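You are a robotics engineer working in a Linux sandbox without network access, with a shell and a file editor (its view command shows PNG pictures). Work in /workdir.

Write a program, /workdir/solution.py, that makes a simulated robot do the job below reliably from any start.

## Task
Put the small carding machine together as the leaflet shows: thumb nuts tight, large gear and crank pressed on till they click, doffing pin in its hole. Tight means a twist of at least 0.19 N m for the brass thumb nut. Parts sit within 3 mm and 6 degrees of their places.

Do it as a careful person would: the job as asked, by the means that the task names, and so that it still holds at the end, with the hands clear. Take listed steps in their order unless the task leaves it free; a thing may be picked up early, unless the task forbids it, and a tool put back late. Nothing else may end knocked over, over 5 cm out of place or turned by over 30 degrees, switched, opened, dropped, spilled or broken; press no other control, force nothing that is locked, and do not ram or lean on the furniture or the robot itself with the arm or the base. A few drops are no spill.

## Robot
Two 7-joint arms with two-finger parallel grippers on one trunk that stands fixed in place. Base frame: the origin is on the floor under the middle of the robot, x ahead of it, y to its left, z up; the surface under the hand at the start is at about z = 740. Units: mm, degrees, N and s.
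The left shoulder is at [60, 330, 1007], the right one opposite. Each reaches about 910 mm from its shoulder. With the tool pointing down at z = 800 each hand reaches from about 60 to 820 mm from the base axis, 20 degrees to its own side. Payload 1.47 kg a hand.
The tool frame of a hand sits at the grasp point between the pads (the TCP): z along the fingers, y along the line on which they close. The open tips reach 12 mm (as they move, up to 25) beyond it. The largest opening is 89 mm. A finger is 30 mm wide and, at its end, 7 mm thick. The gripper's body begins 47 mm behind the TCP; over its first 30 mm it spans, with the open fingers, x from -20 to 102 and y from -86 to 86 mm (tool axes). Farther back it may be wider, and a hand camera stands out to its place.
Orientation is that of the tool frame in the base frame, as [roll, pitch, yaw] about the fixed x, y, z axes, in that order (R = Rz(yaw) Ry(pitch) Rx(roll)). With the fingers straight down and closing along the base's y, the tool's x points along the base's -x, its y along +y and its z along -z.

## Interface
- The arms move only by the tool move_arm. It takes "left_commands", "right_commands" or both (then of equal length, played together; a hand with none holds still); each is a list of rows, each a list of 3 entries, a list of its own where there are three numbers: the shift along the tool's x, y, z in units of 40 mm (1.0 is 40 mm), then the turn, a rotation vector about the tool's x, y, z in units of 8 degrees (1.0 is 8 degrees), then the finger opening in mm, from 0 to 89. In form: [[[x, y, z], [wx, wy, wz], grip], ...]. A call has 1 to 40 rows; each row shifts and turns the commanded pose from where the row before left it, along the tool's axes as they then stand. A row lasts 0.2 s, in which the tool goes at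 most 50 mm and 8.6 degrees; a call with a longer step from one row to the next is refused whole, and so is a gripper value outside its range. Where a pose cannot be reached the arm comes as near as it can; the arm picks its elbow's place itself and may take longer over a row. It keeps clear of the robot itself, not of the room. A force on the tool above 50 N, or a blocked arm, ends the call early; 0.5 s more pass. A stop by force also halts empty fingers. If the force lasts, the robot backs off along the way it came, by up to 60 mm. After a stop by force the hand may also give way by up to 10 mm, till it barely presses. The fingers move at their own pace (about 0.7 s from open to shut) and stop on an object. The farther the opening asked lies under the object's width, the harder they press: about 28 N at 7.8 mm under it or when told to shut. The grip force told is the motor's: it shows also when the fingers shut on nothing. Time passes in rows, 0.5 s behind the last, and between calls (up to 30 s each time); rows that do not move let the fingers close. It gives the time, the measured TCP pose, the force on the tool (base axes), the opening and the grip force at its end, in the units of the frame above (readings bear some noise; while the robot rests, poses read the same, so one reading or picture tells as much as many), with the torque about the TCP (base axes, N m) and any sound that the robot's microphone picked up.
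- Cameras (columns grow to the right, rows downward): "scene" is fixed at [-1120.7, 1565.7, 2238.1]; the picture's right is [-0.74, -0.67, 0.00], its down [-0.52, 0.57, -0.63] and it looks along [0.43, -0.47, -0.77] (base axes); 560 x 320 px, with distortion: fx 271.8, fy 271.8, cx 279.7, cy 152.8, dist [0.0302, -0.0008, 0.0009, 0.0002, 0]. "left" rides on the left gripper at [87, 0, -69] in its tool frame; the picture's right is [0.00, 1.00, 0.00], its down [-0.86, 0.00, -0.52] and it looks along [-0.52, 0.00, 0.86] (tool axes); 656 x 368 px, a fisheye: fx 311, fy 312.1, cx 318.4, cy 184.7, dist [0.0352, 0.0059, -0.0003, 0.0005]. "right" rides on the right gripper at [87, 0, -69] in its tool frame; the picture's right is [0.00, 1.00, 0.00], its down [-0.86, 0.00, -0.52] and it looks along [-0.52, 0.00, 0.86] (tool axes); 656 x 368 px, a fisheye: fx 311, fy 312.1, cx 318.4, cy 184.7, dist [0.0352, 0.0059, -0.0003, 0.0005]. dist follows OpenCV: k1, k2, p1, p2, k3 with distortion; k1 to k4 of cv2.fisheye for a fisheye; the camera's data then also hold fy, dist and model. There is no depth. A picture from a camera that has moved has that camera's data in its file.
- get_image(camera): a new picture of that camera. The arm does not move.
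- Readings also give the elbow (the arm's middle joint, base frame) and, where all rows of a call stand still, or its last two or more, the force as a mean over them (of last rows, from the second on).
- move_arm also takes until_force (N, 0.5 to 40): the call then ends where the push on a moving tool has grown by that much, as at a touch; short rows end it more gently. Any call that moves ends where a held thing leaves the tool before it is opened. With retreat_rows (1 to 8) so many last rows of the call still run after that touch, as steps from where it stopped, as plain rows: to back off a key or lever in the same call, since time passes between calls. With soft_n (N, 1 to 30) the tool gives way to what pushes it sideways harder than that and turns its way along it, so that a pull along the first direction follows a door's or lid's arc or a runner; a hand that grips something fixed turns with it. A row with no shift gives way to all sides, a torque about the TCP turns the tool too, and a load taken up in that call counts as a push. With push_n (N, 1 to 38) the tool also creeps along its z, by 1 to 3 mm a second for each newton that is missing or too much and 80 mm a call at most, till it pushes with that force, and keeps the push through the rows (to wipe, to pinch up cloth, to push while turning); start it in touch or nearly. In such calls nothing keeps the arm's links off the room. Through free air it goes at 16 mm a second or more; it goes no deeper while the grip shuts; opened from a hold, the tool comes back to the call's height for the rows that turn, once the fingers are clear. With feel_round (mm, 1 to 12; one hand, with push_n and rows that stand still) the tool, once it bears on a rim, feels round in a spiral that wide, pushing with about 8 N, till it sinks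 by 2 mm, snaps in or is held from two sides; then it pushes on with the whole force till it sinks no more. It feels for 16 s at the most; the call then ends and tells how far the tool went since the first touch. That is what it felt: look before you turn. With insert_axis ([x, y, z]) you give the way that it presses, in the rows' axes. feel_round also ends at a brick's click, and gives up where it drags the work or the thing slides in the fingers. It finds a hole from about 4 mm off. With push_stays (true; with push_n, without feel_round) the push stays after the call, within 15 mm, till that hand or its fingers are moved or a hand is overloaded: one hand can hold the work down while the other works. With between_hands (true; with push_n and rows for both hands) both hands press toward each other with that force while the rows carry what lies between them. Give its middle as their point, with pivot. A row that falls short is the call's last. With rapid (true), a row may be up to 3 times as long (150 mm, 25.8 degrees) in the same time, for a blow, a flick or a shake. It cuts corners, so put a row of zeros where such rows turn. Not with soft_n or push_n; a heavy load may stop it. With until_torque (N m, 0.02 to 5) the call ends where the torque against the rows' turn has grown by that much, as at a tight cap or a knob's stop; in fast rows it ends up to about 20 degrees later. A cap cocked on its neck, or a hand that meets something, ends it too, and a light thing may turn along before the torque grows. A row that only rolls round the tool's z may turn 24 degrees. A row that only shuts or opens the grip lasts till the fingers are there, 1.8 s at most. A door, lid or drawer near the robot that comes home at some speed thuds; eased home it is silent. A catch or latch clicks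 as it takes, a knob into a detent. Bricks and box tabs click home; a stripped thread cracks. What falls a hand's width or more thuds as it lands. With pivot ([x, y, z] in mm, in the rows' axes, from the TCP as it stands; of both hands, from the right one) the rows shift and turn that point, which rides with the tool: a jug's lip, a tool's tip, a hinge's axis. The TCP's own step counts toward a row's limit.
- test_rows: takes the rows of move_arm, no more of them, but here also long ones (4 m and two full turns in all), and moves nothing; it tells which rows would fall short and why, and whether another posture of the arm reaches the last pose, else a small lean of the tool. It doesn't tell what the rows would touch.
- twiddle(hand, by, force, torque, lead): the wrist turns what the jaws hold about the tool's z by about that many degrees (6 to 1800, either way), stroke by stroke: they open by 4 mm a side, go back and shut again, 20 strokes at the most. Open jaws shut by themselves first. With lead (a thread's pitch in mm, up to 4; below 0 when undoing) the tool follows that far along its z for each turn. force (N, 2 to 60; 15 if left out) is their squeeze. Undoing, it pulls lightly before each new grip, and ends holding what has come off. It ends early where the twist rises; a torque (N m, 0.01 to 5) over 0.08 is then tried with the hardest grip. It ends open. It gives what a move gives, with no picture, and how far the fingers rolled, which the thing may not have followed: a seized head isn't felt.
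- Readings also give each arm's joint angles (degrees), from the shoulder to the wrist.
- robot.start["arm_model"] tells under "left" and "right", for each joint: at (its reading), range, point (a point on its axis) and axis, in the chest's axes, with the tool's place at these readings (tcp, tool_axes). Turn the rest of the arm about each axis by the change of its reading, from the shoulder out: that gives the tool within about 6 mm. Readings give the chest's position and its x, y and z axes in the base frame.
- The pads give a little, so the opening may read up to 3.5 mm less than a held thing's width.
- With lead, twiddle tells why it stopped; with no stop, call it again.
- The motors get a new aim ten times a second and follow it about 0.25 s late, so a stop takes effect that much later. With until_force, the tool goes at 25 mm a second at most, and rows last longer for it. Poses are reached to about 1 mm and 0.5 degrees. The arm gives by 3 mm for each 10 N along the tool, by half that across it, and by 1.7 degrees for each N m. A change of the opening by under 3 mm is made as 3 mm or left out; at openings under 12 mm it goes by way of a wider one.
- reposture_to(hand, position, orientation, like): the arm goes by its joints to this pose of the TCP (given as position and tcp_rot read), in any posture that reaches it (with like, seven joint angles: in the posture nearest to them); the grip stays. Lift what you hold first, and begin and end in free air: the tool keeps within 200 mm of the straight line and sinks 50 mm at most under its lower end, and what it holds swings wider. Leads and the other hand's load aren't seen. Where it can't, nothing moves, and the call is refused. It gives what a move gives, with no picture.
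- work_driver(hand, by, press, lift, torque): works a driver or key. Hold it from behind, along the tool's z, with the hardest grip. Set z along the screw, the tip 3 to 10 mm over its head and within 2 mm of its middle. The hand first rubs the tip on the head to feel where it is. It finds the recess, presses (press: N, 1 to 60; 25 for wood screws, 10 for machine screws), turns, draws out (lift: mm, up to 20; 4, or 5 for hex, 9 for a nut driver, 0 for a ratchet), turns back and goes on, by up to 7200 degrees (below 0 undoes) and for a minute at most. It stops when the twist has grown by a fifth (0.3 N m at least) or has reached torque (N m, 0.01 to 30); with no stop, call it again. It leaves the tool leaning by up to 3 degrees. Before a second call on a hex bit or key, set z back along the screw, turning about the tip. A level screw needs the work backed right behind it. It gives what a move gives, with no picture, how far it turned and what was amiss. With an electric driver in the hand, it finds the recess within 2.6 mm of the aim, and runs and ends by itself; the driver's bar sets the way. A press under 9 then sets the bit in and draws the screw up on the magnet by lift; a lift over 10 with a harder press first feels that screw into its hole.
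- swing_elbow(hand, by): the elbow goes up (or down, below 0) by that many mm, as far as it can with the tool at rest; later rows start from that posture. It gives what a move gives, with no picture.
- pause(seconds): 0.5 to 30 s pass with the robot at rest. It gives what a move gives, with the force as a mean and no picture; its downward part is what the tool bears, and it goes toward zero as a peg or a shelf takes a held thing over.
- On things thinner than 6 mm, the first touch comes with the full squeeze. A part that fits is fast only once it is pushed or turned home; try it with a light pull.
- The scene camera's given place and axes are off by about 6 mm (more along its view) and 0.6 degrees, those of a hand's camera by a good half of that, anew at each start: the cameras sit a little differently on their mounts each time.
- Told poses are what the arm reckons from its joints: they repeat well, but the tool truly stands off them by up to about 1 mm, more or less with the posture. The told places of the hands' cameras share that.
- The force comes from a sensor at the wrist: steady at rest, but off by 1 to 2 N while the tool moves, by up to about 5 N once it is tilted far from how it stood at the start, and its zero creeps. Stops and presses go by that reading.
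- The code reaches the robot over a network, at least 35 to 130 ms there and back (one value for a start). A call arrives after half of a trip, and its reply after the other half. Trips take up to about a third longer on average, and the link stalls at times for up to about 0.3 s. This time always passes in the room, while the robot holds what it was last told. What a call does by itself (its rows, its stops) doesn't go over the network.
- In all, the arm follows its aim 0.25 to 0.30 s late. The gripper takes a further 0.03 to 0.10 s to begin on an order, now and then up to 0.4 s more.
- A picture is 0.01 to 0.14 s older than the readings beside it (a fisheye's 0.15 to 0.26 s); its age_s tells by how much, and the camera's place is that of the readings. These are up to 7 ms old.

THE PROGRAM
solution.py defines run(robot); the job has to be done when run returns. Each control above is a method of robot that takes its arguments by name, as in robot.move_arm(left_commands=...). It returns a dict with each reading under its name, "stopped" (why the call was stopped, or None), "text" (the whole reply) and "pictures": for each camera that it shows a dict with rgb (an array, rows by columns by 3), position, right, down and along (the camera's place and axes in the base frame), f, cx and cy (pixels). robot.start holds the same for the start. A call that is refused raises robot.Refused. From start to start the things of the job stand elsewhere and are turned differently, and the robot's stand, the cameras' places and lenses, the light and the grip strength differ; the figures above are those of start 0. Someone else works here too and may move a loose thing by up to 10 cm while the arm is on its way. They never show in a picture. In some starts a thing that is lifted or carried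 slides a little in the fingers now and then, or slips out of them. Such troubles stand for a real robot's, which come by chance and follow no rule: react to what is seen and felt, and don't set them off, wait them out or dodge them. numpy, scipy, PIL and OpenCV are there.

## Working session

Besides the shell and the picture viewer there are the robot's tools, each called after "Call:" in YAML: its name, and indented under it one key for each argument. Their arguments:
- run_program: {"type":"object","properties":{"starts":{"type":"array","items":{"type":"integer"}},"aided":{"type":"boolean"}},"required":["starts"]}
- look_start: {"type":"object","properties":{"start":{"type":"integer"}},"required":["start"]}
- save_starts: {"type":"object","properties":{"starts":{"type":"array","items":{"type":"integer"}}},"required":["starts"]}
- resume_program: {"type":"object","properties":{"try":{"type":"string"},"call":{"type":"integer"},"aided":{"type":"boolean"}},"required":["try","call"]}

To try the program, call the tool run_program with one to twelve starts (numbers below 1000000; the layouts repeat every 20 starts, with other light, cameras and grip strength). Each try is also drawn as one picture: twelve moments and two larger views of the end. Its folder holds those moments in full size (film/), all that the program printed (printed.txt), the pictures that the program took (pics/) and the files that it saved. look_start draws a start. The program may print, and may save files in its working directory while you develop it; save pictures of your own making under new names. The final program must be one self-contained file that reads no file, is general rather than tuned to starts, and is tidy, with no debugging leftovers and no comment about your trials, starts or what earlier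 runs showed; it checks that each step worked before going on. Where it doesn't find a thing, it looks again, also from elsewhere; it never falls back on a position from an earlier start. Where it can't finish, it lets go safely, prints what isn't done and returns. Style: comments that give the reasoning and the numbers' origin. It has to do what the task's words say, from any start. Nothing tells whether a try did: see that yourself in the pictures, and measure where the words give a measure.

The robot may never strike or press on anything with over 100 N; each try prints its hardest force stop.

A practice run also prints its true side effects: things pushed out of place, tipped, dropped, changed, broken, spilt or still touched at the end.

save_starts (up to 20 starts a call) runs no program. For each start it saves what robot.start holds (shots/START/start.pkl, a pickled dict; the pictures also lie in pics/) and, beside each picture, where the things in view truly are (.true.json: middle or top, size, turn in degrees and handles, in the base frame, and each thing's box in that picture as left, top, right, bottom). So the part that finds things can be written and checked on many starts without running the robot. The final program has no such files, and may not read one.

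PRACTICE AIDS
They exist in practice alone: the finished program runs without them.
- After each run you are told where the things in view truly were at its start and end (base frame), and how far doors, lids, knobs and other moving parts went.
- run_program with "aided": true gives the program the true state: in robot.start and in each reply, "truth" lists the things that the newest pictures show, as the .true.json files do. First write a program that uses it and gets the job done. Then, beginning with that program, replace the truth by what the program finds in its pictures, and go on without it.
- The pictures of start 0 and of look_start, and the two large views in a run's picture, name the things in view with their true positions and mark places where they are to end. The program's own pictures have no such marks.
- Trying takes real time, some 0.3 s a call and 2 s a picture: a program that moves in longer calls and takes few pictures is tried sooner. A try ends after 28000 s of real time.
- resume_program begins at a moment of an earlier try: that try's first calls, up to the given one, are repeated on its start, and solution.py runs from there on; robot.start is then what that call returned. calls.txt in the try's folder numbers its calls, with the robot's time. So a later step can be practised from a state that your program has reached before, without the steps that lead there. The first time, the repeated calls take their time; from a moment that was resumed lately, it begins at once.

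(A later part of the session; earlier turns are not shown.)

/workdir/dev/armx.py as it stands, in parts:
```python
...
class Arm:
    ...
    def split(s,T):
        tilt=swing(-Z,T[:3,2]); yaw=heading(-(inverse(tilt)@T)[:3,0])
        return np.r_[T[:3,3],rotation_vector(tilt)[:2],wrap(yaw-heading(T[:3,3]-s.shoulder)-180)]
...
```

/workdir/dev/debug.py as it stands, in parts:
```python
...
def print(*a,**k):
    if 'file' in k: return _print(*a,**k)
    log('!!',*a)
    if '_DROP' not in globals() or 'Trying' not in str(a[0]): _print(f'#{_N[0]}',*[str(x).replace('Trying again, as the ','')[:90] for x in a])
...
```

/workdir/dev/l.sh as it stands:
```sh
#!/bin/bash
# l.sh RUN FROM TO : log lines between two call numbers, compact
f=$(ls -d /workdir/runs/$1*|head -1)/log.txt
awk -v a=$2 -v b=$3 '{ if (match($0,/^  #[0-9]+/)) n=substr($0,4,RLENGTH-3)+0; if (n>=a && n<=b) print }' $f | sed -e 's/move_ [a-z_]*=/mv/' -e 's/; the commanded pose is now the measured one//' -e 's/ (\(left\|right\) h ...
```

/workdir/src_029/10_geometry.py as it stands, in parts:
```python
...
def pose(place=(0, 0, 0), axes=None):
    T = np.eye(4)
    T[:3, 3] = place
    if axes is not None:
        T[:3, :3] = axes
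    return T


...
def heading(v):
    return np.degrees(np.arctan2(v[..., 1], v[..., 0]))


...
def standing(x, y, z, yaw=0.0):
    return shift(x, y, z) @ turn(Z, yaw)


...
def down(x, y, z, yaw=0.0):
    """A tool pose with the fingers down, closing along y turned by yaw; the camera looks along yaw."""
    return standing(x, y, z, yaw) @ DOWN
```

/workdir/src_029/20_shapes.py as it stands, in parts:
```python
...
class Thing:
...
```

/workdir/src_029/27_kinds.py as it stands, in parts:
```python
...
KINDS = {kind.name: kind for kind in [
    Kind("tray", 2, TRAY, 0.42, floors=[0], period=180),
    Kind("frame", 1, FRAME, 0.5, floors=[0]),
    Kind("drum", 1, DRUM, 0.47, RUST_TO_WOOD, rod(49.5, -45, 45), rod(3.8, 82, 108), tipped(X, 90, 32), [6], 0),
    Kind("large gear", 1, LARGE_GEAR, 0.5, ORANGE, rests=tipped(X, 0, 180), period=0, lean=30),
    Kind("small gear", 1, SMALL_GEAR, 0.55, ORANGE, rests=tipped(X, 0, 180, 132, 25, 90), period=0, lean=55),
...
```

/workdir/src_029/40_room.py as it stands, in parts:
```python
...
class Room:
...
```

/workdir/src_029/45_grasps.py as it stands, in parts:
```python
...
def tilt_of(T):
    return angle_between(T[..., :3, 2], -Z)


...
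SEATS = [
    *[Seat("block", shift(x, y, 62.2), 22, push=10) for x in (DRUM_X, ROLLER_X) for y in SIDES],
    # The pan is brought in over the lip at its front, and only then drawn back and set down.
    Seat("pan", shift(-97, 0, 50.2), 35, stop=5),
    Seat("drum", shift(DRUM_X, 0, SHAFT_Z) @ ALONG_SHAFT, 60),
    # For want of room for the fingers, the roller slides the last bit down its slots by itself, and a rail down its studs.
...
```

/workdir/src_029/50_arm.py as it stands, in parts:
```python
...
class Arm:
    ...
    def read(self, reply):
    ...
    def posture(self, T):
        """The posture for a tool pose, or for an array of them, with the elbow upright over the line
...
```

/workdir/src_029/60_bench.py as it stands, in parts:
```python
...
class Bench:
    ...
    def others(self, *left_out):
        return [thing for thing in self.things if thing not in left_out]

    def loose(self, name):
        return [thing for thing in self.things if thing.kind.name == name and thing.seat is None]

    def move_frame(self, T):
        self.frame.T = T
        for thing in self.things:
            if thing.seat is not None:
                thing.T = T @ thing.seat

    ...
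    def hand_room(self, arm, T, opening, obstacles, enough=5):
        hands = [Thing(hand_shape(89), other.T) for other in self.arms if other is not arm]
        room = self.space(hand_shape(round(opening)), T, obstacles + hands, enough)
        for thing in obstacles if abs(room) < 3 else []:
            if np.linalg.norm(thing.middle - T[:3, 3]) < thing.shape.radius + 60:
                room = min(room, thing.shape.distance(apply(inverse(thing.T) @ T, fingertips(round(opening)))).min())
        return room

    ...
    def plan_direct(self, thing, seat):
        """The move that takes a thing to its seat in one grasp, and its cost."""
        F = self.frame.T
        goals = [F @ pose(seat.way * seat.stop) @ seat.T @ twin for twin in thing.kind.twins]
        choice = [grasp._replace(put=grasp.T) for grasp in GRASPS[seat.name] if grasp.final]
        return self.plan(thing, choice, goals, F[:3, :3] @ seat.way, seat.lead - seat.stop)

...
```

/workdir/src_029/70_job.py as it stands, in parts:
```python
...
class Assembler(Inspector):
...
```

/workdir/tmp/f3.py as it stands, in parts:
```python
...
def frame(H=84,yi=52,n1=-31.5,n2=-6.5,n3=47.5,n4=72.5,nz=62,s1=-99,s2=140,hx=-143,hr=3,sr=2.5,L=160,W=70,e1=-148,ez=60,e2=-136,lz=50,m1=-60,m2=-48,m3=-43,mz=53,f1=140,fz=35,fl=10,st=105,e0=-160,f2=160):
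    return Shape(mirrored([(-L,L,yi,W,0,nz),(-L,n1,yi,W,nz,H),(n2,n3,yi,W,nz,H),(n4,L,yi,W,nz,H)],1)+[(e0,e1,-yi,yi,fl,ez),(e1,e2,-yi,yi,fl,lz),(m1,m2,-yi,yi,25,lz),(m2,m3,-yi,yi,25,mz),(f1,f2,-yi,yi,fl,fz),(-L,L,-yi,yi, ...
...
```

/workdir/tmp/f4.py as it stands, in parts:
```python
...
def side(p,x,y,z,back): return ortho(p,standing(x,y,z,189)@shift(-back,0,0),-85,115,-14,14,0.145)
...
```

```bash
cd /workdir; cat > tmp/st.py <<'EOF'
exec(open('dev/lib.py').read())
import types,time
np.set_printoptions(precision=1,suppress=True,linewidth=200)
def load(run,call):
    st=pickle.load(open(glob.glob(f'runs/{run}*/state_{call}.pkl')[0],'rb'))
    job=Assembler(types.SimpleNamespace(start=pickle.load(open('shots/0/start.pkl','rb'))))
    for n,T,seat,w in st['things']: t=Thing(KINDS[n].shape,T,KINDS[n],w); t.seat=seat; job.things.append(t)
    job.frame,job.trays=job.things[0],job.things[1:3]; job.room=Room.__new__(Room); job.room.__dict__.update(st['room'])
    for a in job.arms: a.__dict__.update(st['arms'][a.side]); a.T=down(300,380*a.outward,1250,180)
    return job
def states(run,step):
    for f in glob.glob(f'runs/{run}*/state_*.pkl'):
        st=pickle.load(open(f,'rb'))
        if st['step']==step: yield f.split('/')[1],st['call']
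EOF
cat > tmp/d1.py <<'EOF'
exec(open('tmp/st.py').read())
seat=SEATS[5]
for run,call in sorted(states('02[789]',6)):
    b=load(run,call); t=b.loose('drum')[0]
    if run=='029_start196': t.T=pose([704,-513.8,799.9])@pose(axes=t.T[:3,:3]); b.move_frame(standing(557.9,-23.1,740,0.6))
    m,c=b.plan_direct(t,seat)
    o=f'{run} frame {b.frame.T[:2,3]} {heading(b.frame.T[:3,0]):.1f} drum {t.T[:2,3]} cost {c:.1f}'
    if m:
        A,B=t.T@m.grasp.T,m.goal@m.grasp.put
        o+=f' {m.arm.side[0]} tilt {tilt_of(A):.0f} q {m.arm.posture(A).joints.round()} {m.arm.posture(B).joints.round()} room {b.hand_room(m.arm,B,14,b.others(t)):.1f}'
    print(o.replace('. ',' '))
EOF
python3 tmp/d1.py
```

```text
027_start140 frame [490.4  62.3] -0.1 drum [ 570.8 -401.1] cost 8.8 r tilt 66 q [ 17  18   0 143 -88  65  75.] [  38   20    0  134 -145   42   79.] room 3.0
027_start141 frame [525.3 141.2] -5.3 drum [ 613.3 -335.1] cost 7.5 r tilt 66 q [ 28  34   0 115 -60  79  66.] [  45   30    0  118 -126   42   67.] room 3.0
027_start143 frame [443.8  62.9] 5.0 drum [ 523.2 -342.7] cost 8.6 r tilt 66 q [ 32  22   0 136 -61  75  74.] [  41   16    0  140 -150   44   82.] room 3.0
027_start149 frame [560  -23.2] -0.6 drum [ 667.3 -530.6] cost 9.8 r tilt 66 q [ -0  31   0 120 -89  63  64.] [  24   22    0  129 -163   38   87.] room 3.0
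027_start152 frame [542.4 -15.7] 1.3 drum [ 673.2 -522.8] cost 9.8 r tilt 66 q [  1  32   0 119 -87  63  63.] [  25   21    0  131 -165   38   88.] room 3.0
027_start153 frame [502.9  13.4] -0.5 drum [ 619.4 -480.7] cost 9.1 r tilt 66 q [  7  25   0 130 -86  65  69.] [  32   18    0  137 -153   42   83.] room 3.0
027_start154 frame [475   53.2] 0.0 drum [ 585.3 -408.6] cost 8.7 r tilt 66 q [ 16  20   0 140 -86  65  73.] [  39   18    0  137 -145   44   80.] room 3.0
027_start155 frame [508   99.2] -5.2 drum [ 544.8 -332.2] cost 7.7 r tilt 66 q [ 32  26   0 128 -58  78  72.] [  43   24    0  127 -131   44   72.] room 3.0
027_start156 frame [559.8 -21.9] -0.1 drum [ 703.4 -514 ] cost 10.0 r tilt 66 q [ -0  33   0 116 -93  60  62.] [  24   22    0  129 -164   38   87.] room 3.0
027_start157 frame [513.9  82.7] 9.8 drum [ 600.1 -310.5] cost 9.2 r tilt 66 q [ 31  32   0 119 -61  78  67.] [  35   26    0  123 -161   36   85.] room 3.0
027_start158 frame [484.1 -18.4] 0.0 drum [ 568  -502.3] cost 9.9 r tilt 66 q [  2  18   0 143 -97  62  75.] [  29   14    0  143 -159   44   86.] room 3.0
027_start159 frame [451.9 133.3] 5.0 drum [ 514.1 -310.1] cost 8.1 r tilt 66 q [ 37  28   0 125 -49  83  73.] [  47   23    0  129 -139   42   76.] room 3.0
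028_start162 frame [521.3  84.7] -5.7 drum [ 628.8 -375.1] cost 7.9 r tilt 66 q [ 19  26   0 129 -80  68  68.] [  40   24    0  127 -134   43   73.] room 3.0
028_start163 frame [456.9  42.8] 5.2 drum [ 522.4 -344.2] cost 8.9 r tilt 66 q [ 32  22   0 135 -60  76  74.] [  37   16    0  140 -155   43   84.] room 3.0
028_start164 frame [523.3 -65.1] -4.9 drum [ 641.3 -559.3] cost 9.6 r tilt 66 q [ -3  30   0 123 -88  63  65.] [  22   15    0  141 -161   43   87.] room 3.0
028_start165 frame [534.7 141.8] -6.3 drum [ 589.2 -301.2] cost 7.4 r tilt 66 q [ 31  24   0 132 -74  70  71.] [  44   30    0  117 -125   42   66.] room 3.0
028_start166 frame [464.8  17.1] 4.7 drum [ 553.6 -456.8] cost 9.1 r tilt 66 q [ 16  27   0 126 -61  77  70.] [  33   15    0  142 -159   43   86.] room 3.0
028_start167 frame [481.7  51.3] -0.0 drum [ 542  -427.5] cost 8.5 r tilt 66 q [ 19  19   0 140 -73  70  74.] [  38   18    0  136 -146   43   80.] room 3.0
028_start168 frame [461.8  39 ] 5.0 drum [ 530.5 -356.5] cost 8.9 r tilt 66 q [ 29  20   0 140 -68  72  75.] [  36   16    0  140 -155   43   85.] room 3.0
028_start169 frame [564  -22.3] 0.1 drum [ 668.6 -529.7] cost 9.9 r tilt 66 q [ -0  31   0 120 -89  62  64.] [  23   23    0  128 -165   37   88.] room 3.0
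028_start170 frame [508.1 104 ] -5.4 drum [ 574.9 -382.8] cost 7.7 r tilt 66 q [ 24  26   0 129 -66  74  71.] [  43   25    0  126 -130   44   71.] room 3.0
028_start171 frame [481.4  51.4] 0.5 drum [ 551.2 -337.4] cost 8.5 r tilt 66 q [ 31  24   0 132 -63  75  72.] [  38   18    0  136 -147   43   80.] room 3.0
028_start172 frame [545.8 -18.6] -0.1 drum [ 673  -523.3] cost 9.7 r tilt 66 q [  1  32   0 119 -87  63  63.] [  25   21    0  132 -163   39   87.] room 3.0
028_start176 frame [560.4 -24 ] -0.3 drum [ 703.8 -514.2] cost 10.0 r tilt 66 q [ -0  34   0 116 -92  60  62.] [  23   22    0  129 -164   38   87.] room 3.0
029_start180 frame [490.8  63.1] -0.1 drum [ 570.6 -400.9] cost 8.7 r tilt 66 q [ 17  18   0 143 -87  65  74.] [  38   20    0  133 -145   42   79.] room 3.0
029_start182 frame [523.9  84.1] -5.1 drum [ 628.9 -375.2] cost 7.9 r tilt 66 q [ 19  26   0 128 -80  68  68.] [  40   24    0  126 -135   42   73.] room 3.0
029_start184 frame [522.4 -64.8] -5.0 drum [ 641.3 -559 ] cost 9.6 r tilt 66 q [ -3  30   0 123 -88  63  65.] [  22   15    0  141 -161   43   87.] room 3.0
029_start185 frame [522.9 138.2] -5.1 drum [ 589 -301.] cost 7.5 r tilt 66 q [ 31  24   0 132 -73  71  70.] [  45   29    0  119 -127   42   68.] room 3.0
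029_start188 frame [462.9  38.5] 4.2 drum [ 530.1 -355.8] cost 8.9 r tilt 66 q [ 30  20   0 139 -67  73  74.] [  36   16    0  140 -154   43   84.] room 3.0
029_start193 frame [513.9  13.4] -0.2 drum [ 618.8 -479.5] cost 9.1 r tilt 66 q [  7  25   0 130 -85  65  68.] [  31   19    0  135 -155   41   84.] room 3.0
029_start194 frame [483.7  55.7] -0.5 drum [ 584.9 -408.7] cost 8.7 r tilt 66 q [ 16  20   0 140 -86  65  73.] [  38   19    0  136 -145   43   79.] room 3.0
029_start195 frame [506.8  99.2] -5.1 drum [ 545.1 -332.6] cost 7.7 r tilt 66 q [ 32  26   0 128 -58  78  72.] [  43   24    0  127 -131   44   72.] room 3.0
029_start196 frame [557.9 -23.1] 0.6 drum [ 704  -513.8] cost inf
029_start197 frame [513.3  83.5] 9.9 drum [ 599.5 -309.9] cost 9.2 r tilt 66 q [ 31  31   0 119 -61  78  68.] [  35   26    0  123 -161   36   85.] room 3.0
029_start198 frame [482.4 -17.9] 0.2 drum [ 567.9 -502.9] cost 9.9 r tilt 66 q [  2  18   0 143 -96  62  74.] [  29   13    0  143 -159   44   87.] room 3.0
029_start199 frame [455.4 124.9] 5.8 drum [ 513.3 -311 ] cost 8.3 r tilt 66 q [ 37  28   0 126 -49  82  73.] [  45   22    0  129 -142   41   77.] room 3.0
```

```bash
cd /workdir; W=175 dev/l.sh 029_start184 484 495 | cut -c1-175; echo; W=175 dev/l.sh 029_start199 372 395 | grep -v repos| cut -c1-175; echo;  W=175 dev/l.sh 029_start185 576 584; echo; W=175 dev/l.sh 029_start185 782 789
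```

```text
  #485 t837 r repos [643.8,-432.9,885.5] [180,-0.1,-45] F [-0.3,-0.4,-0.1] w 13.2 0 q [-8,28,-2,93,1,59,34]
  #486 t838 r mv2 [643.8,-433,885.5] [180,-0.1,-44.9] F [-0.4,-0.4,-0.2] w 13.2 0 q [-9,28,-2,93,1,59,34]
refit roller True <[650.3,-435.2,766] hx-94.6 z[-0.997,0.08,-0]> by [-0.3,-1.3,-1,0,0.2,-0.6] w 0.46 [0.45,0.41]
  #488 t840 r repos [650.2,-434.6,885.6] [179.9,-0.1,-4.6] F [-0.2,-0.6,-0.1] w 13.2 0 q [-10,29,0,91,0,60,-5]
  #489 t842 r mv5 [649.7,-435.4,829.4] [179.9,0,-4.6] F [-0.3,-0.4,-0.1] w 54.4 0 q [-10,33,0,94,0,52,-5]
refit roller True <[650.6,-434.5,766.9] hx-94.6 z[-0.997,0.08,-0]> by [0.3,0.6,1,-0,-0,0] w 0.4 [0.36,0.4,0.36]
  #491 t843 r mv3 [651.2,-434.4,808.1] [179.9,0,-4.6] F [-0.2,-0.3,-0.3] w 54.4 0 q [-10,35,0,95,0,50,-5]
  #492 t845 r mv7 until_f=5 [650.2,-434.4,784.8] [-179.6,0.2,-4.6] F [-0.4,-0.5,0.2] w 54.4 0.2 q [-10,38,0,95,0,48,-6]
  #493 t846 r mv2 [650.1,-434.3,784.8] [-179.6,0.2,-4.6] F [0,-0.6,-0.3] w 42.8 27.7 q [-10,38,0,95,0,48,-6]
  #494 t849 r mv13 until_f=15 [650.4,-434.8,812.8] [-179.6,0.2,-4.6] F [-0.2,-0.6,0.5] w 0 18.5 q [-10,35,0,94,0,51,-6] STOP 10: the held thing left the tool
!! Trying again,as the roller has left the fingers.
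  #495 t850 r mv2 [650.3,-434.8,812.7] [-179.6,0.2,-4.6] F [-0.1,-0.4,0] w 12 0 q [-10,35,0,94,0,51,-6]

  #372 t616 l mv6 [311.7,107.6,866] [-179.8,0.1,96] F [-0.2,-0.3,-1] w 2.9 25.5 q [37,-17,4,152,2,45,136]
     rel [0,-2.6,32.2,-0.1,0.2,0.3]
  #373 t618 l mv12 until_f=3.5 [311.8,107.2,862.4] [-179.9,0.1,96] F [-0.2,-0.7,0.6] w 2.9 24.9 q [37,-17,4,153,2,44,136] STOP 4: touch
     rel [0.1,-3,28.7,-0.1,0.1,0.3]
  #374 t620 l mv7 [310.8,114.9,865.5] [179.8,0,95.5] F [-0.4,-0.5,-1] w 2.9 25 q [37,-18,4,154,2,44,135]
     rel [0.1,4.4,32,0,-0.2,-0.2]
  #375 t621 l mv11 until_f=3.5 [310.9,115,862.9] [179.8,-0.2,95.5] F [-0.3,-0.7,0.1] w 2.9 25 q [36,-18,4,154,2,44,135] STOP 4: touch
     rel [0.2,4.6,29.4,0.2,-0.2,-0.2]
  #376 t623 l mv8 [311.8,105.6,865.6] [-179.7,0,96] F [-0.3,-0.7,-0.5] w 2.9 25.9 q [37,-17,5,152,2,45,136]
     rel [-0.2,-4.5,31.7,0,0.3,0.3]
  #377 t625 l mv11 until_f=3.5 [311.6,105.6,862.5] [-179.9,0.3,96] F [-0.5,-0.3,0.4] w 2.9 25.5 q [37,-16,5,153,2,44,136] STOP 4: touch
     rel [-0.2,-4.7,28.8,-0.3,0.1,0.3]
  #378 t626 l mv4 [311.3,106.5,888.4] [-179.9,0.3,96] F [-0.4,-0.6,-0.7] w 2.9 25.3 q [36,-20,5,151,3,49,136]
hold pan [0.01,0.01,-0.1] [-0.01,0.04,-0.03] agree [0.8,0.8] frame 0.6
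  #380 t628 l mv5 [311.7,110.4,869.4] [179.7,0.1,95.4] F [-0.3,-0.6,-1] w 2.9 25.9 q [36,-18,5,153,2,45,135]
     rel [0.6,-0.2,36.1,-0,-0.3,-0.3]
  #381 t630 l mv13 until_f=3.5 [312.2,109.7,862.3] [179.7,0.2,95.4] F [-0.3,-0.2,0.2] w 2.9 25.3 q [36,-17,5,153,2,43,135] STOP 6: touch
     rel [1.1,-1.1,29,-0.1,-0.3,-0.3]
  #382 t631 l mv4 [310.5,112.1,865.3] [-179.6,-0.3,95.9] F [-0.6,-0.9,-1.3] w 2.9 24.9 q [36,-17,5,153,2,45,135]
     rel [-0.8,2.3,31.4,0.4,0.4,0.2]
  #383 t632 l mv11 until_f=3.5 [311,111.8,862.2] [-179.9,-0.5,95.9] F [-0.1,-0.4,-0.9] w 2.9 25.4 q [36,-17,6,153,2,44,136] STOP 4: touch
     rel [-0.2,2,28.6,0.6,0.1,0.2]
  #384 t634 l mv4 [311.3,108.9,865.7] [-179.9,0.5,95.6] F [-0.3,-0.5,-1] w 2.9 24.6 q [36,-18,5,153,3,44,134]
     rel [-0.2,-1.8,32.1,-0.4,0.1,-0.1]
  #385 t635 l mv12 until_f=3.5 [311.5,108.6,862.3] [-180,0.6,95.6] F [-0.7,-0.3,0.4] w 2.9 25.8 q [36,-17,5,153,3,43,134] STOP 5: touch
     rel [0.1,-2.2,28.8,-0.5,0,-0.1]
  #386 t637 l mv5 [310.5,114.1,864.7] [179.8,0,95.6] F [-0.1,-0.5,-1] w 2.9 24.9 q [35,-18,6,154,2,44,135]
     rel [-0.2,3.8,31.3,0.1,-0.2,-0.1]
  #387 t638 l mv11 until_f=3.5 [310.8,113.8,862.4] [179.8,-0.1,95.6] F [-0.3,0.3,0.7] w 2.9 24.9 q [35,-18,6,154,2,44,135] STOP 4: touch
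     rel [0,3.5,29,0.2,-0.2,-0.1]
  #388 t640 l mv6 [311.4,106.6,865.3] [-179.6,0.1,95.6] F [-0.4,-0.3,-0.8] w 2.9 24.7 q [36,-17,6,152,3,45,135]
     rel [-0.5,-3.8,31.4,-0,0.4,-0.1]
  #389 t642 l mv11 until_f=3.5 [311.5,106.6,862.6] [-179.9,0.2,95.7] F [-0.6,-0.3,0.4] w 2.9 24.9 q [36,-17,6,153,3,44,135] STOP 4: touch
     rel [-0.2,-3.8,29,-0.1,0.1,0]
  #390 t643 l mv7 [310.3,116.1,865.5] [179.9,0.1,95.7] F [-0.3,-0.9,-0.8] w 2.9 25.4 q [35,-19,6,154,2,44,134]
     rel [-0.3,5.8,32.1,-0,-0.1,0]
  #391 t645 l mv12 until_f=3.5 [310.2,115.7,862.5] [179.9,0,95.7] F [-0.3,-0.4,0.9] w 2.9 24.8 q [35,-18,6,154,2,44,134] STOP 4: touch
     rel [-0.4,5.5,29.1,0.1,-0.1,0]
  #392 t647 l mv8 [312.1,106.1,865.7] [179.9,0.1,95.7] F [-0.6,-0.3,-1.2] w 2.9 25.1 q [35,-17,6,152,3,44,135]
     rel [0.5,-4.3,32.3,-0,-0.1,0]
  #393 t648 l mv12 until_f=3.5 [312.5,105.6,862.8] [179.9,0.2,95.7] F [-0.5,0,0.6] w 2.9 24.9 q [35,-16,7,153,3,44,135] STOP 4: touch
     rel [0.8,-4.9,29.4,-0.1,-0.1,0]
  #394 t650 l mv4 [311.8,106,888.4] [-179.9,0.1,95.8] F [0.1,-0.1,-1.2] w 2.9 25.3 q [35,-20,7,150,3,49,135]
!! Trying again,as the pan did not go in.
  #395 t652 l mv9 until_f=15 [312.1,105.7,928.5] [-179.9,0.1,95.7] F [0.1,-0.5,-1] w 2.9 25.3 q [35,-24,7,146,3,57,135]

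refit rail True <[512,474.9,753] hx-0 z[-0,0.016,1]> by [-0.1,-0.5,0.9,-1.8,-0.1,-0] w 0.61 [0.59,0.62]
  #577 t963 l repos [485.1,476.5,873.9] [179.1,0.2,0] F [-0.2,0.2,-0.1] w 24 0.1 q [-16,4,-3,129,1,48,-20]
  #578 t964 l mv4 [484.9,476.1,828.1] [179,-0.2,0.1] F [-0.2,0.3,-0.2] w 30 0.1 q [-17,9,-3,132,2,40,-21]
refit rail True <[511.9,474.9,753.1] hx0 z[0.001,0.014,1]> by [-0.1,-0,0.1,0.1,0,0] w 0.6 [0.59,0.61,0.58]
  #580 t966 l mv3 [484.5,474.8,806.2] [179.3,0.1,0] F [-0.1,0.1,-0.1] w 30 0 q [-16,11,-3,132,2,36,-21]
  #581 t968 l mv7 until_f=5 [485.3,475.4,784.1] [179.3,0.1,0] F [-0.1,0.3,0.1] w 30 0.1 q [-16,14,-3,133,2,33,-21]
  #582 t969 l mv2 [485.3,475.4,784.2] [179.3,0.1,0] F [0,0.4,0.1] w 18 28.1 q [-16,14,-3,133,2,33,-21]
  #583 t971 l mv13 until_f=15 [485.6,475.5,814.5] [179.3,0,0] F [-0.2,0.2,-0.4] w 0 22.5 q [-16,10,-3,132,2,38,-21] STOP 11: the held thing left the tool
!! Trying again,as the rail has left the fingers.
  #584 t972 l mv2 [485.6,475.5,814.4] [179.3,0,0] F [-0.1,-0.1,-0.5] w 12 0.1 q [-16,10,-3,132,2,38,-21]

  #782 t1765 l repos [287,362.4,842] [161.1,15,42.1] F [-0.6,0.1,0.4] w 39.2 0 q [-27,-31,0,168,28,56,0]
  #783 t1766 l repos [280.4,373.5,842.3] [162.5,28.8,83.8] F [-0.5,-0.1,0.3] w 39.2 0.1 q [-38,-35,-1,173,39,57,23]
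  #784 t1767 l mv3 [280.5,372.9,815.3] [163.1,29.1,83.3] F [-0.6,-0.1,0.3] w 39.2 0.2 q [-36,-28,-2,173,43,51,18]
refit nut True <[304.6,340.2,744.8] hx-133.1 z[-0.51,0.477,0.715]> by [-0.1,-0,-0.2,-0.2,-0.2,-0.2] w 0.57 [0.55,0.59,0.55]
  #786 t1768 l mv3 [285.8,361.8,794.7] [162.5,29.2,83.5] F [-0.7,-0.3,0.4] w 39.2 0.1 q [-31,-22,-1,174,51,44,14]
  #787 t1770 l mv7 until_f=5 [290.5,351.7,778.1] [162.5,28.7,83] F [-0.9,0,0.3] w 39.2 0 q [-27,-17,0,174,59,40,9]
  #788 t1771 l mv2 [291.5,351.3,777.2] [162.5,28.8,83.2] F [-0.6,0,0.4] w 0 20.9 q [-27,-16,0,174,59,40,8] STOP 2: the held thing left the tool
!! Trying again,as the fingers did not close on the nut.
  #789 t1773 l mv2 [291.5,351.4,777.7] [162.5,28.9,83.1] F [-1.1,0.4,2.1] w 12 0.1 q [-27,-16,0,174,59,40,9]
```

```bash
cd /workdir; for f in runs/029*/log.txt; do echo -n "${f:14:3} "; grep -E '^hold (roller|pan)|^confirm (roller|pan)' $f | awk '{printf "%s %s %s %s; ", substr($1,1,1),substr($2,1,1),$3,($1=="hold"?$4:"")}' | cut -c1-260; echo; done | grep -v '^$'; W=175 dev/l.sh 029_start180 876 883; W=175 dev/l.sh 029_start180 938 945;  W=175 dev/l.sh 029_start184 1017 1023
```

```text
180 h p [0.19,-0.09,3.26] [0.06,0.59,-0.01]; h p [0.06,-0.03,-0.13] [0.03,-0.18,0.03]; c p [-0.9,-0.4,0.1,-0.2,-0.4,0.1] ; c p [-1.0,-0.6,0.1,-0.2,-0.3,0.1] ; h r [-0.07,0.03,-0.1] [0.0,-0.17,0.03]; c r [0.1,0.2,-0.5,-0.4,0.0,-0.2] ; c r [-0.0,0.2,-1.8,-1.2,0.0,-0
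182 h p [0.12,0.03,-0.32] [-0.03,0.13,-0.09]; c p [-1.0,0.4,-0.3,-0.0,0.0,0.1] ; c p [-1.0,0.6,-0.5,-0.1,-0.2,0.2] ; h r [0.08,0.06,-0.1] [-0.0,-0.33,0.1]; c r [0.3,-0.2,-0.5,-0.5,0.0,-0.0] ; c r [1.0,-0.1,-0.5,-0.4,0.0,-0.8] ; 
184 h p [-0.01,-0.03,-0.12] [0.01,0.08,-0.04]; c p [-0.9,-0.5,0.1,0.3,-0.3,-0.1] ; c p [-1.0,-1.2,-0.2,-0.4,-0.6,0.2] ; h r [-0.19,-0.05,0.01] [0.0,-0.13,0.02]; c r [0.2,-0.5,-0.1,-0.1,0.0,-0.1] ; c r [0.0,-0.9,-1.0,-0.8,0.0,0.1] ; 
185 h p [0.47,-0.05,5.04] [0.06,0.0,-0.04]; c p [-0.4,-0.4,-0.4,0.3,-0.1,-0.0] ; c p [-0.4,-0.7,-0.6,0.1,-0.3,0.0] ; h r [-0.06,-0.07,-0.18] [0.0,0.03,0.17]; c r [-0.1,-0.1,0.1,-0.1,0.0,0.0] ; c r [0.3,-0.8,1.7,0.5,0.0,-1.8] ; 
188 h p [-0.06,0.07,-0.19] [-0.1,0.14,-0.01]; c p [-0.6,-0.3,-0.3,0.1,-0.2,-0.1] ; c p [-0.6,-0.6,-0.5,-0.6,-0.4,0.1] ; h r [0.0,-0.01,0.11] [-0.0,-0.22,0.06]; c r [0.1,0.1,-0.3,-0.5,-0.0,0.1] ; c r [0.4,-0.1,-1.1,-1.2,-0.0,-0.1] ; 
193 h p [0.31,-0.01,-0.76] [-0.13,0.12,-0.11]; c p [-0.7,-0.3,-0.1,0.1,-0.1,0.1] ; c p [-0.7,-0.5,-0.3,-0.1,-0.2,0.2] ; h r [0.47,-0.12,-0.33] [0.0,-0.61,-0.33]; c r [0.2,-0.4,-0.5,-0.3,0.0,-0.2] ; c r [0.3,-0.6,-1.3,-0.6,0.0,-0.7] ; 
194 h p [0.54,0.04,6.33] [0.05,0.26,-0.11]; c p [-0.9,-0.2,-0.1,0.0,-0.0,0.1] ; c p [-1.0,-0.3,-0.2,0.1,0.0,0.1] ; h r [0.37,0.13,0.4] [0.0,3.99,0.14]; c r [0.2,-0.5,-0.0,-0.2,-0.0,-0.0] ; c r [1.6,-0.2,1.4,0.2,-0.0,-0.9] ; 
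195 h p [0.1,-0.01,-0.18] [-0.0,0.26,-0.08]; c p [-0.4,-0.4,-0.2,0.1,0.1,0.3] ; c p [-0.4,-0.6,-0.4,0.1,-0.2,0.3] ; h r [-0.25,0.06,0.24] [0.0,-0.21,0.1]; c r [-0.0,-0.4,-0.4,-0.2,-0.0,-0.2] ; c r [1.3,0.5,1.6,0.5,0.0,-1.0] ; 
196 h p [0.06,0.13,-0.32] [-0.03,-0.02,0.08]; c p [-0.7,-0.6,0.5,0.0,-0.0,-0.1] ; c p [-0.8,-0.8,0.5,-0.2,0.1,-0.0] ; 
197 h p [0.24,0.0,-0.2] [0.08,0.3,-0.07]; c p [-0.6,-0.3,-0.3,-0.0,-0.2,-0.1] ; c p [-0.7,-0.4,-0.5,-0.3,-0.4,-0.0] ; h r [-0.1,-0.09,0.29] [0.0,-0.13,-0.08]; c r [0.1,0.0,-0.4,-0.0,-0.0,-0.1] ; c r [0.2,0.6,0.3,-1.5,-0.0,-1.5] ; 
198 h p [0.07,-0.0,-0.05] [0.02,0.09,-0.06]; c p [-0.6,-0.3,-0.2,0.3,-0.1,0.2] ; c p [-0.6,-0.4,-0.3,0.2,-0.2,0.2] ; h r [-0.03,-0.06,0.05] [0.0,0.03,-0.09]; c r [-0.1,0.0,-0.3,-0.3,0.0,0.1] ; c r [-0.1,-0.0,-0.7,-0.5,0.0,0.3] ; 
199 h p [0.24,0.02,-0.07] [0.02,0.05,-0.15]; h p [0.01,0.01,-0.1] [-0.01,0.04,-0.03]; h p [0.52,0.04,-0.21] [0.0,0.08,-0.16]; h p [0.06,0.02,0.0] [0.01,0.17,-0.03]; c p [-0.8,-0.1,-0.2,-0.1,-0.3,-0.2] ; c p [-0.9,0.0,-0.3,0.1,-0.3,-0.3] ; h r [0.42,-0.09,-0.1] [-0
  #876 t1844 r mv2 [380.1,-314.6,849.5] [179.9,9.8,0.3] F [0.1,-0.2,-2] w 25.6 27.9 q [-1,-10,4,148,1,53,1]
  #877 t1845 r repos [395.5,-277.1,849.7] [-165.6,5,6] F [-0.1,-0.2,-2.4] w 25.6 28.3 q [2,-9,0,148,19,49,-17]
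  #878 t1846 r repos [408,-249.5,850] [-155.1,0.9,9.5] F [-0.2,0.1,-2.6] w 25.6 27.8 q [4,-6,-3,146,32,50,-32]
  #879 t1847 r repos [419.1,-221.1,849.5] [-144.8,-4.2,12.3] F [-1,-0.1,-3.1] w 25.6 28.3 q [4,-2,-4,144,46,53,-47]
  #880 t1848 r repos [435,-184.4,849] [-131.3,-11.5,14.3] F [-1.5,-0.1,-3.4] w 25.6 27.9 q [3,6,-5,140,61,61,-65]
  #881 t1850 r repos [458.9,-127.6,849.6] [-110.4,-22.2,14.1] F [-1.8,0.1,-4] w 25.6 28.2 q [-4,22,2,130,74,76,-85]
  #882 t1851 r repos [473.5,-90.5,849.4] [-96.6,-29.3,12.2] F [-2.1,-0.1,-3.1] w 0 22.8 q [-2,34,1,122,79,88,-95] stopped: the held thing left the tool
!! Trying again,as the right arm did not get through: stopped: the held thing left the tool.
  #883 t1852 l mv2 [471.6,155,828.8] [179.9,-0.2,-90] F [-1.3,-0.5,-0.6] w 50 0 q [20,8,3,132,0,40,-67]
  #938 t1939 l mv9 until_f=4 [471.9,163,828.8] [179.7,0.1,-90.1] F [-1,-0.5,-0.7] w 50 0.2 q [20,8,2,133,0,40,-68]
  #939 t1942 l mv15 until_f=3 [472.3,153.5,828.7] [179.8,0,-90.2] F [-1.7,0.5,-0.1] w 50 0 q [21,8,2,132,0,40,-67] STOP 9: touch
  #940 t1943 r mv4 [441.8,-77.9,847.4] [-123.3,-29.1,23.7] F [-1.4,0,-4] w 26.4 27.8 q [10,14,0,135,78,64,-90]
  #941 t1944 r repos [441.8,-77.9,847.1] [-123.4,-29.1,23.2] F [-1.3,0.1,-3.7] w 26.4 28.4 q [10,14,0,136,78,63,-90]
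  #942 t1945 r mv4 [458.6,-84.8,846.3] [-110.7,-29.6,20.3] F [-1.4,0.1,-4.1] w 26.4 27.3 q [5,25,-1,127,77,77,-92]
  #943 t1946 r repos [458.6,-84.6,846.9] [-110.8,-29.6,20.3] F [-1.5,0.4,-4.1] w 26.4 27.7 q [5,25,-1,127,77,77,-92]
  #944 t1948 r mv4 [475.8,-91,846.5] [-98.6,-28.9,17.2] F [-1.7,0.2,-3.3] w 0 22.6 q [0,35,0,118,75,89,-93] STOP 4: the held thing left the tool
!! Trying again,as the right arm did not get through: stopped in row 4: the held thing left the tool.
  #945 t1949 l mv2 [472,159.6,828.8] [179.8,-0.1,-90.1] F [-1,-0.5,-0.1] w 50 0.1 q [20,8,2,132,0,40,-68]
  #1017 t2231 r repos [514.7,-343,850.4] [-149.5,-36.5,47] F [1.9,-1.8,-1.3] w 22.1 27.4 q [-21,20,0,118,45,70,-104]
  #1018 t2232 r repos [545.3,-279.1,851] [-130.7,-50.7,34.2] F [1.7,-2.2,-1.4] w 22.1 28.2 q [-20,31,1,111,60,81,-112]
  #1019 t2233 r repos [569.3,-229,850.3] [-106.3,-58.5,13.9] F [1.5,-2.4,-1.3] w 22.1 27.9 q [-16,41,0,105,72,92,-117]
  #1020 t2234 r mv3 [567.9,-229.7,821.6] [-107.4,-58.4,14.9] F [1.6,-2.1,-1.2] w 22.1 28 q [-16,45,0,104,72,90,-120]
hold crank [0.03,-0.04,-0.11] [-0,-0.13,0] agree [0.79,0.78] frame 0.62
  #1022 t2236 r mv5 [570.9,-209.5,820.5] [-106.2,-58.5,13.4] F [1.4,-2.2,-0.5] w 0 22.3 q [-15,45,1,105,74,89,-120] STOP 5: the held thing left the tool
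     rel [0.6,-20.4,-0.1,0.1,0.1,-0.3]
!! Trying again,as the right arm did not get through: stopped in row 5: the held thing left the tool.
  #1023 t2237 l mv2 [590.5,24.3,828.4] [-179.9,-0.4,-95.3] F [0,-0.6,0.8] w 50 0.1 q [29,36,1,91,0,54,-65]
```

```bash
cd /workdir; for f in runs/02[4789]*/log.txt; do awk -v r=${f:5:12} '/^== STEP/{st=$4} /^fetched/{p=$2" "$(NF-8)" "$(NF-6)} /STOP.*held thing left|stopped: the held thing left/{ if (match($0,/\[[^]]*\] \[[^]]*\]/)) printf "%s %s %s %s %s\n", r, $1, st, $4, substr($0,RSTART,RLENGTH)}' $f; done | awk '{print}' | cut -c1-110; W=200 dev/l.sh 029_start180 866 876 1| cut -c1-200;  W=200 dev/l.sh 029_start180 912 928 1| cut -c1-200
```

```text
024_start100 #241 drum move_ [531.8,-33.9,924.5] [114.4,-4.8,100.1]
024_start103 #162 block move_ [374.3,268.4,800.9] [-180.0,-0.1,22.4]
024_start103 #621 post move_ [475.0,179.5,928.8] [179.9,-0.1,-37.5]
024_start104 #299 roller move_ [491.5,-154.3,912.2] [179.7,-0.3,86.0]
024_start107 #355 nut move_ [391.8,346.4,933.6] [-179.6,0.2,-21.6]
027_start153 #903 small move_ [563.8,-136.8,820.0] [-95.6,-29.4,10.7]
028_start164 #385 roller move_ [559.0,-430.7,943.4] [-164.9,-0.4,-4.7]
028_start165 #113 frame move_ [460.6,212.1,853.0] [180.0,0.0,-5.0]
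028_start165 #397 roller move_ [476.8,-199.4,811.4] [-164.9,1.0,10.4]
028_start167 #178 block move_ [388.5,365.4,816.2] [179.7,-0.5,51.9]
028_start168 #214 block move_ [368.4,330.0,884.0] [-179.9,0.4,90.8]
029_start180 #499 rail move_ [494.0,419.5,961.3] [179.9,0.0,0.0]
029_start180 #944 large move_ [475.8,-91.0,846.5] [-98.6,-28.9,17.2]
029_start184 #246 block move_ [505.4,98.5,885.5] [-179.9,0.1,-30.7]
029_start184 #494 roller move_ [650.4,-434.8,812.8] [-179.6,0.2,-4.6]
029_start184 #1022 crank move_ [570.9,-209.5,820.5] [-106.2,-58.5,13.4]
029_start185 #583 rail move_ [485.6,475.5,814.5] [179.3,0.0,0.0]
029_start185 #788 nut move_ [291.5,351.3,777.2] [162.5,28.8,83.2]
029_start196 #520 drum move_ [604.2,-121.8,1007.9] [-133.3,-5.3,-61.3]
029_start196 #696 drum move_ [599.8,-97.3,1236.5] [155.3,0.2,100.8]
  #866 t1826 r mv7 until_f=5 [379.8,-315,783.2] [179.9,9.8,0.3] F [0.2,-0.3,-0.9] M [0.02,0.07,0.02] w 36.8 0 q [-1,0,4,151,0,39,2] ely -328
  #867 t1827 r mv2 [379.8,-315,783.2] [179.8,9.8,0.3] F [0.5,-0.1,-0.8] M [-0.01,0.07,0.02] w 25.6 27.9 q [-1,0,4,151,0,39,2] ely -328
  #868 t1830 r mv13 until_f=15 [380,-315.3,819.3] [179.9,9.8,0.3] F [0.1,-0.2,-2.1] M [0,0.05,0.01] w 25.6 28 q [-1,-6,4,150,1,46,1] ely -327
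fetched large gear right final True tilt 9.8 goal <[471.6,-11.6,818] hx-0.1 z[-0.001,-1,0]>
  #869 t1832 l repos [341.7,326.9,1172] [180,-0.2,-21.8] F [-1.2,-0.2,-0.2] M [0.04,-0.18,-0.02] w 50 0 q [2,-34,-1,113,0,100,-21] ely 334
  #870 t1834 l repos [389.1,266.7,1083] [179.8,0.3,-46.7] F [-1,-0.8,-1] M [0.11,-0.16,-0.02] w 50 0.1 q [11,-28,0,124,0,84,-36] ely 347
  #871 t1835 l repos [430.8,215.1,1005.5] [179.9,0.2,-68.2] F [-1.2,-0.7,-0.8] M [0.11,-0.18,-0.01] w 50 0 q [16,-17,1,128,0,69,-51] ely 339
  #872 t1836 l repos [471.8,162.1,928] [179.6,-0.1,-90.2] F [-1.4,-0.2,-0.8] M [0.03,-0.23,-0.02] w 50 0.1 q [20,-2,2,126,0,56,-68] ely 314
  #873 t1838 l mv6 [472.3,163.2,858.9] [-179.7,0.1,-90] F [-0.8,-0.2,-0.4] M [0.03,-0.13,-0.01] w 50 0.1 q [20,4,2,132,0,44,-68] ely 303
  #874 t1840 l mv9 until_f=4 [471.5,162.6,828.6] [-179.7,0.1,-90] F [-1.1,-0.4,-0.5] M [0.06,-0.16,-0.02] w 50 0.2 q [20,8,2,133,-1,39,-67] ely 297
  #875 t1843 l mv15 until_f=3 [471.9,148.7,829] [179.9,-0.2,-90] F [-1.3,0.1,-0.4] M [0.08,-0.2,-0.03] w 50 0.1 q [21,8,3,132,0,40,-66] ely 294 STOP 13: touch
  #876 t1844 r mv2 [380.1,-314.6,849.5] [179.9,9.8,0.3] F [0.1,-0.2,-2] M [0,0.04,0.01] w 25.6 27.9 q [-1,-10,4,148,1,53,1] ely -326
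  #912 t1891 r repos [470.7,-68.3,950.6] [-179.9,0.2,-67.5] F [0.3,0.1,-1.1] M [-0.05,0.06,0.03] w 12 0.1 q [35,4,-3,115,0,61,100] ely -290
  #913 t1892 r mv2 [470.7,-68.3,950.6] [-179.9,0.2,-67.4] F [0.3,0.1,-1.1] M [-0.03,0.06,0.03] w 12 0 q [35,4,-3,115,0,61,100] ely -290
  #914 image right P158 None
refit large gear True <[423.5,-35.6,793.2] hx-12 z[-0.184,-0.865,0.468]> by [-47.1,32.6,53.2,61.9,-6.5,-10.8] w 0.67 [0.62,0.69,0.64]
  #915 t1905 r repos [421,-47.3,951.2] [-180,-0.1,3] F [0.3,0.2,-1] M [-0.05,0.06,0.03] w 12 0 q [36,-1,2,121,0,60,35] ely -301
  #916 t1906 r mv2 [421.2,-47.5,946.1] [180,-0.1,2.8] F [0.2,-0.1,-1.1] M [-0.02,0.06,0.03] w 12 0 q [36,-1,2,122,0,59,35] ely -300
  #917 image right P159 None
  #918 t1908 r repos [421.5,-47.7,946.3] [179.9,-0.1,73] F [0.2,0.2,-0.9] M [-0.06,0.06,0.03] w 12 0.2 q [36,-1,2,122,0,59,-35] ely -300
  #919 t1909 r mv2 [421.5,-47.7,946.3] [179.9,-0.1,72.9] F [0.2,0.1,-0.9] M [-0.03,0.05,0.02] w 12 0.1 q [36,-1,2,122,0,59,-35] ely -300
  #920 image right P160 None
refit large gear True <[424,-35.4,793.7] hx-12.1 z[-0.185,-0.865,0.466]> by [0.4,0.2,0.6,0.1,-0,-0.1] w 0.67 [0.62,0.7]
  #921 t1916 r repos [421.7,-61,937.5] [-171.8,-10.3,64.2] F [-0.1,-0.3,-1.5] M [0.06,0.03,0.02] w 12 0.1 q [33,-4,-1,129,16,53,-43] ely -315
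  #922 t1917 r repos [422.2,-71.6,930.8] [-164,-17.2,56.5] F [-0.5,0.1,-1.3] M [0.03,-0.02,0.01] w 12 0.1 q [31,-6,-5,133,29,50,-51] ely -323
  #923 t1918 r repos [421,-81.6,924.2] [-155.1,-22.5,47.4] F [-0.9,-0.4,-1.9] M [0.17,-0.06,-0.03] w 12 0.1 q [21,-7,0,137,44,50,-60] ely -324
  #924 t1919 r repos [421.8,-91.9,917.3] [-145.2,-26.7,37.5] F [-0.9,-0.1,-2.4] M [0.22,-0.05,-0.06] w 12 0 q [20,-6,-3,140,57,52,-68] ely -326
  #925 t1920 r repos [421.9,-102.2,910.7] [-134.5,-28.9,26.5] F [-1.3,0.1,-2.2] M [0.2,-0.09,-0.13] w 12 0.1 q [18,-5,-7,144,68,56,-76] ely -328
  #926 t1922 r repos [420.8,-101.6,840.9] [-134.5,-29,26.6] F [-1.2,-0.2,-2.6] M [0.27,-0.06,-0.1] w 12 0.1 q [18,6,-6,143,77,53,-89] ely -310
  #927 t1923 r mv2 [420.8,-101.6,841] [-134.5,-29,26.6] F [-1.1,0,-2.5] M [0.26,-0.06,-0.09] w 36.8 0.1 q [18,6,-6,143,77,53,-89] ely -310
  #928 image right P161 None
refit large gear True <[424,-35.5,793.7] hx-12 z[-0.184,-0.865,0.467]> by [-0,-0.1,-0,-0.1,0,0.1] w 0.63 [0.62,0.69,0.55]
```

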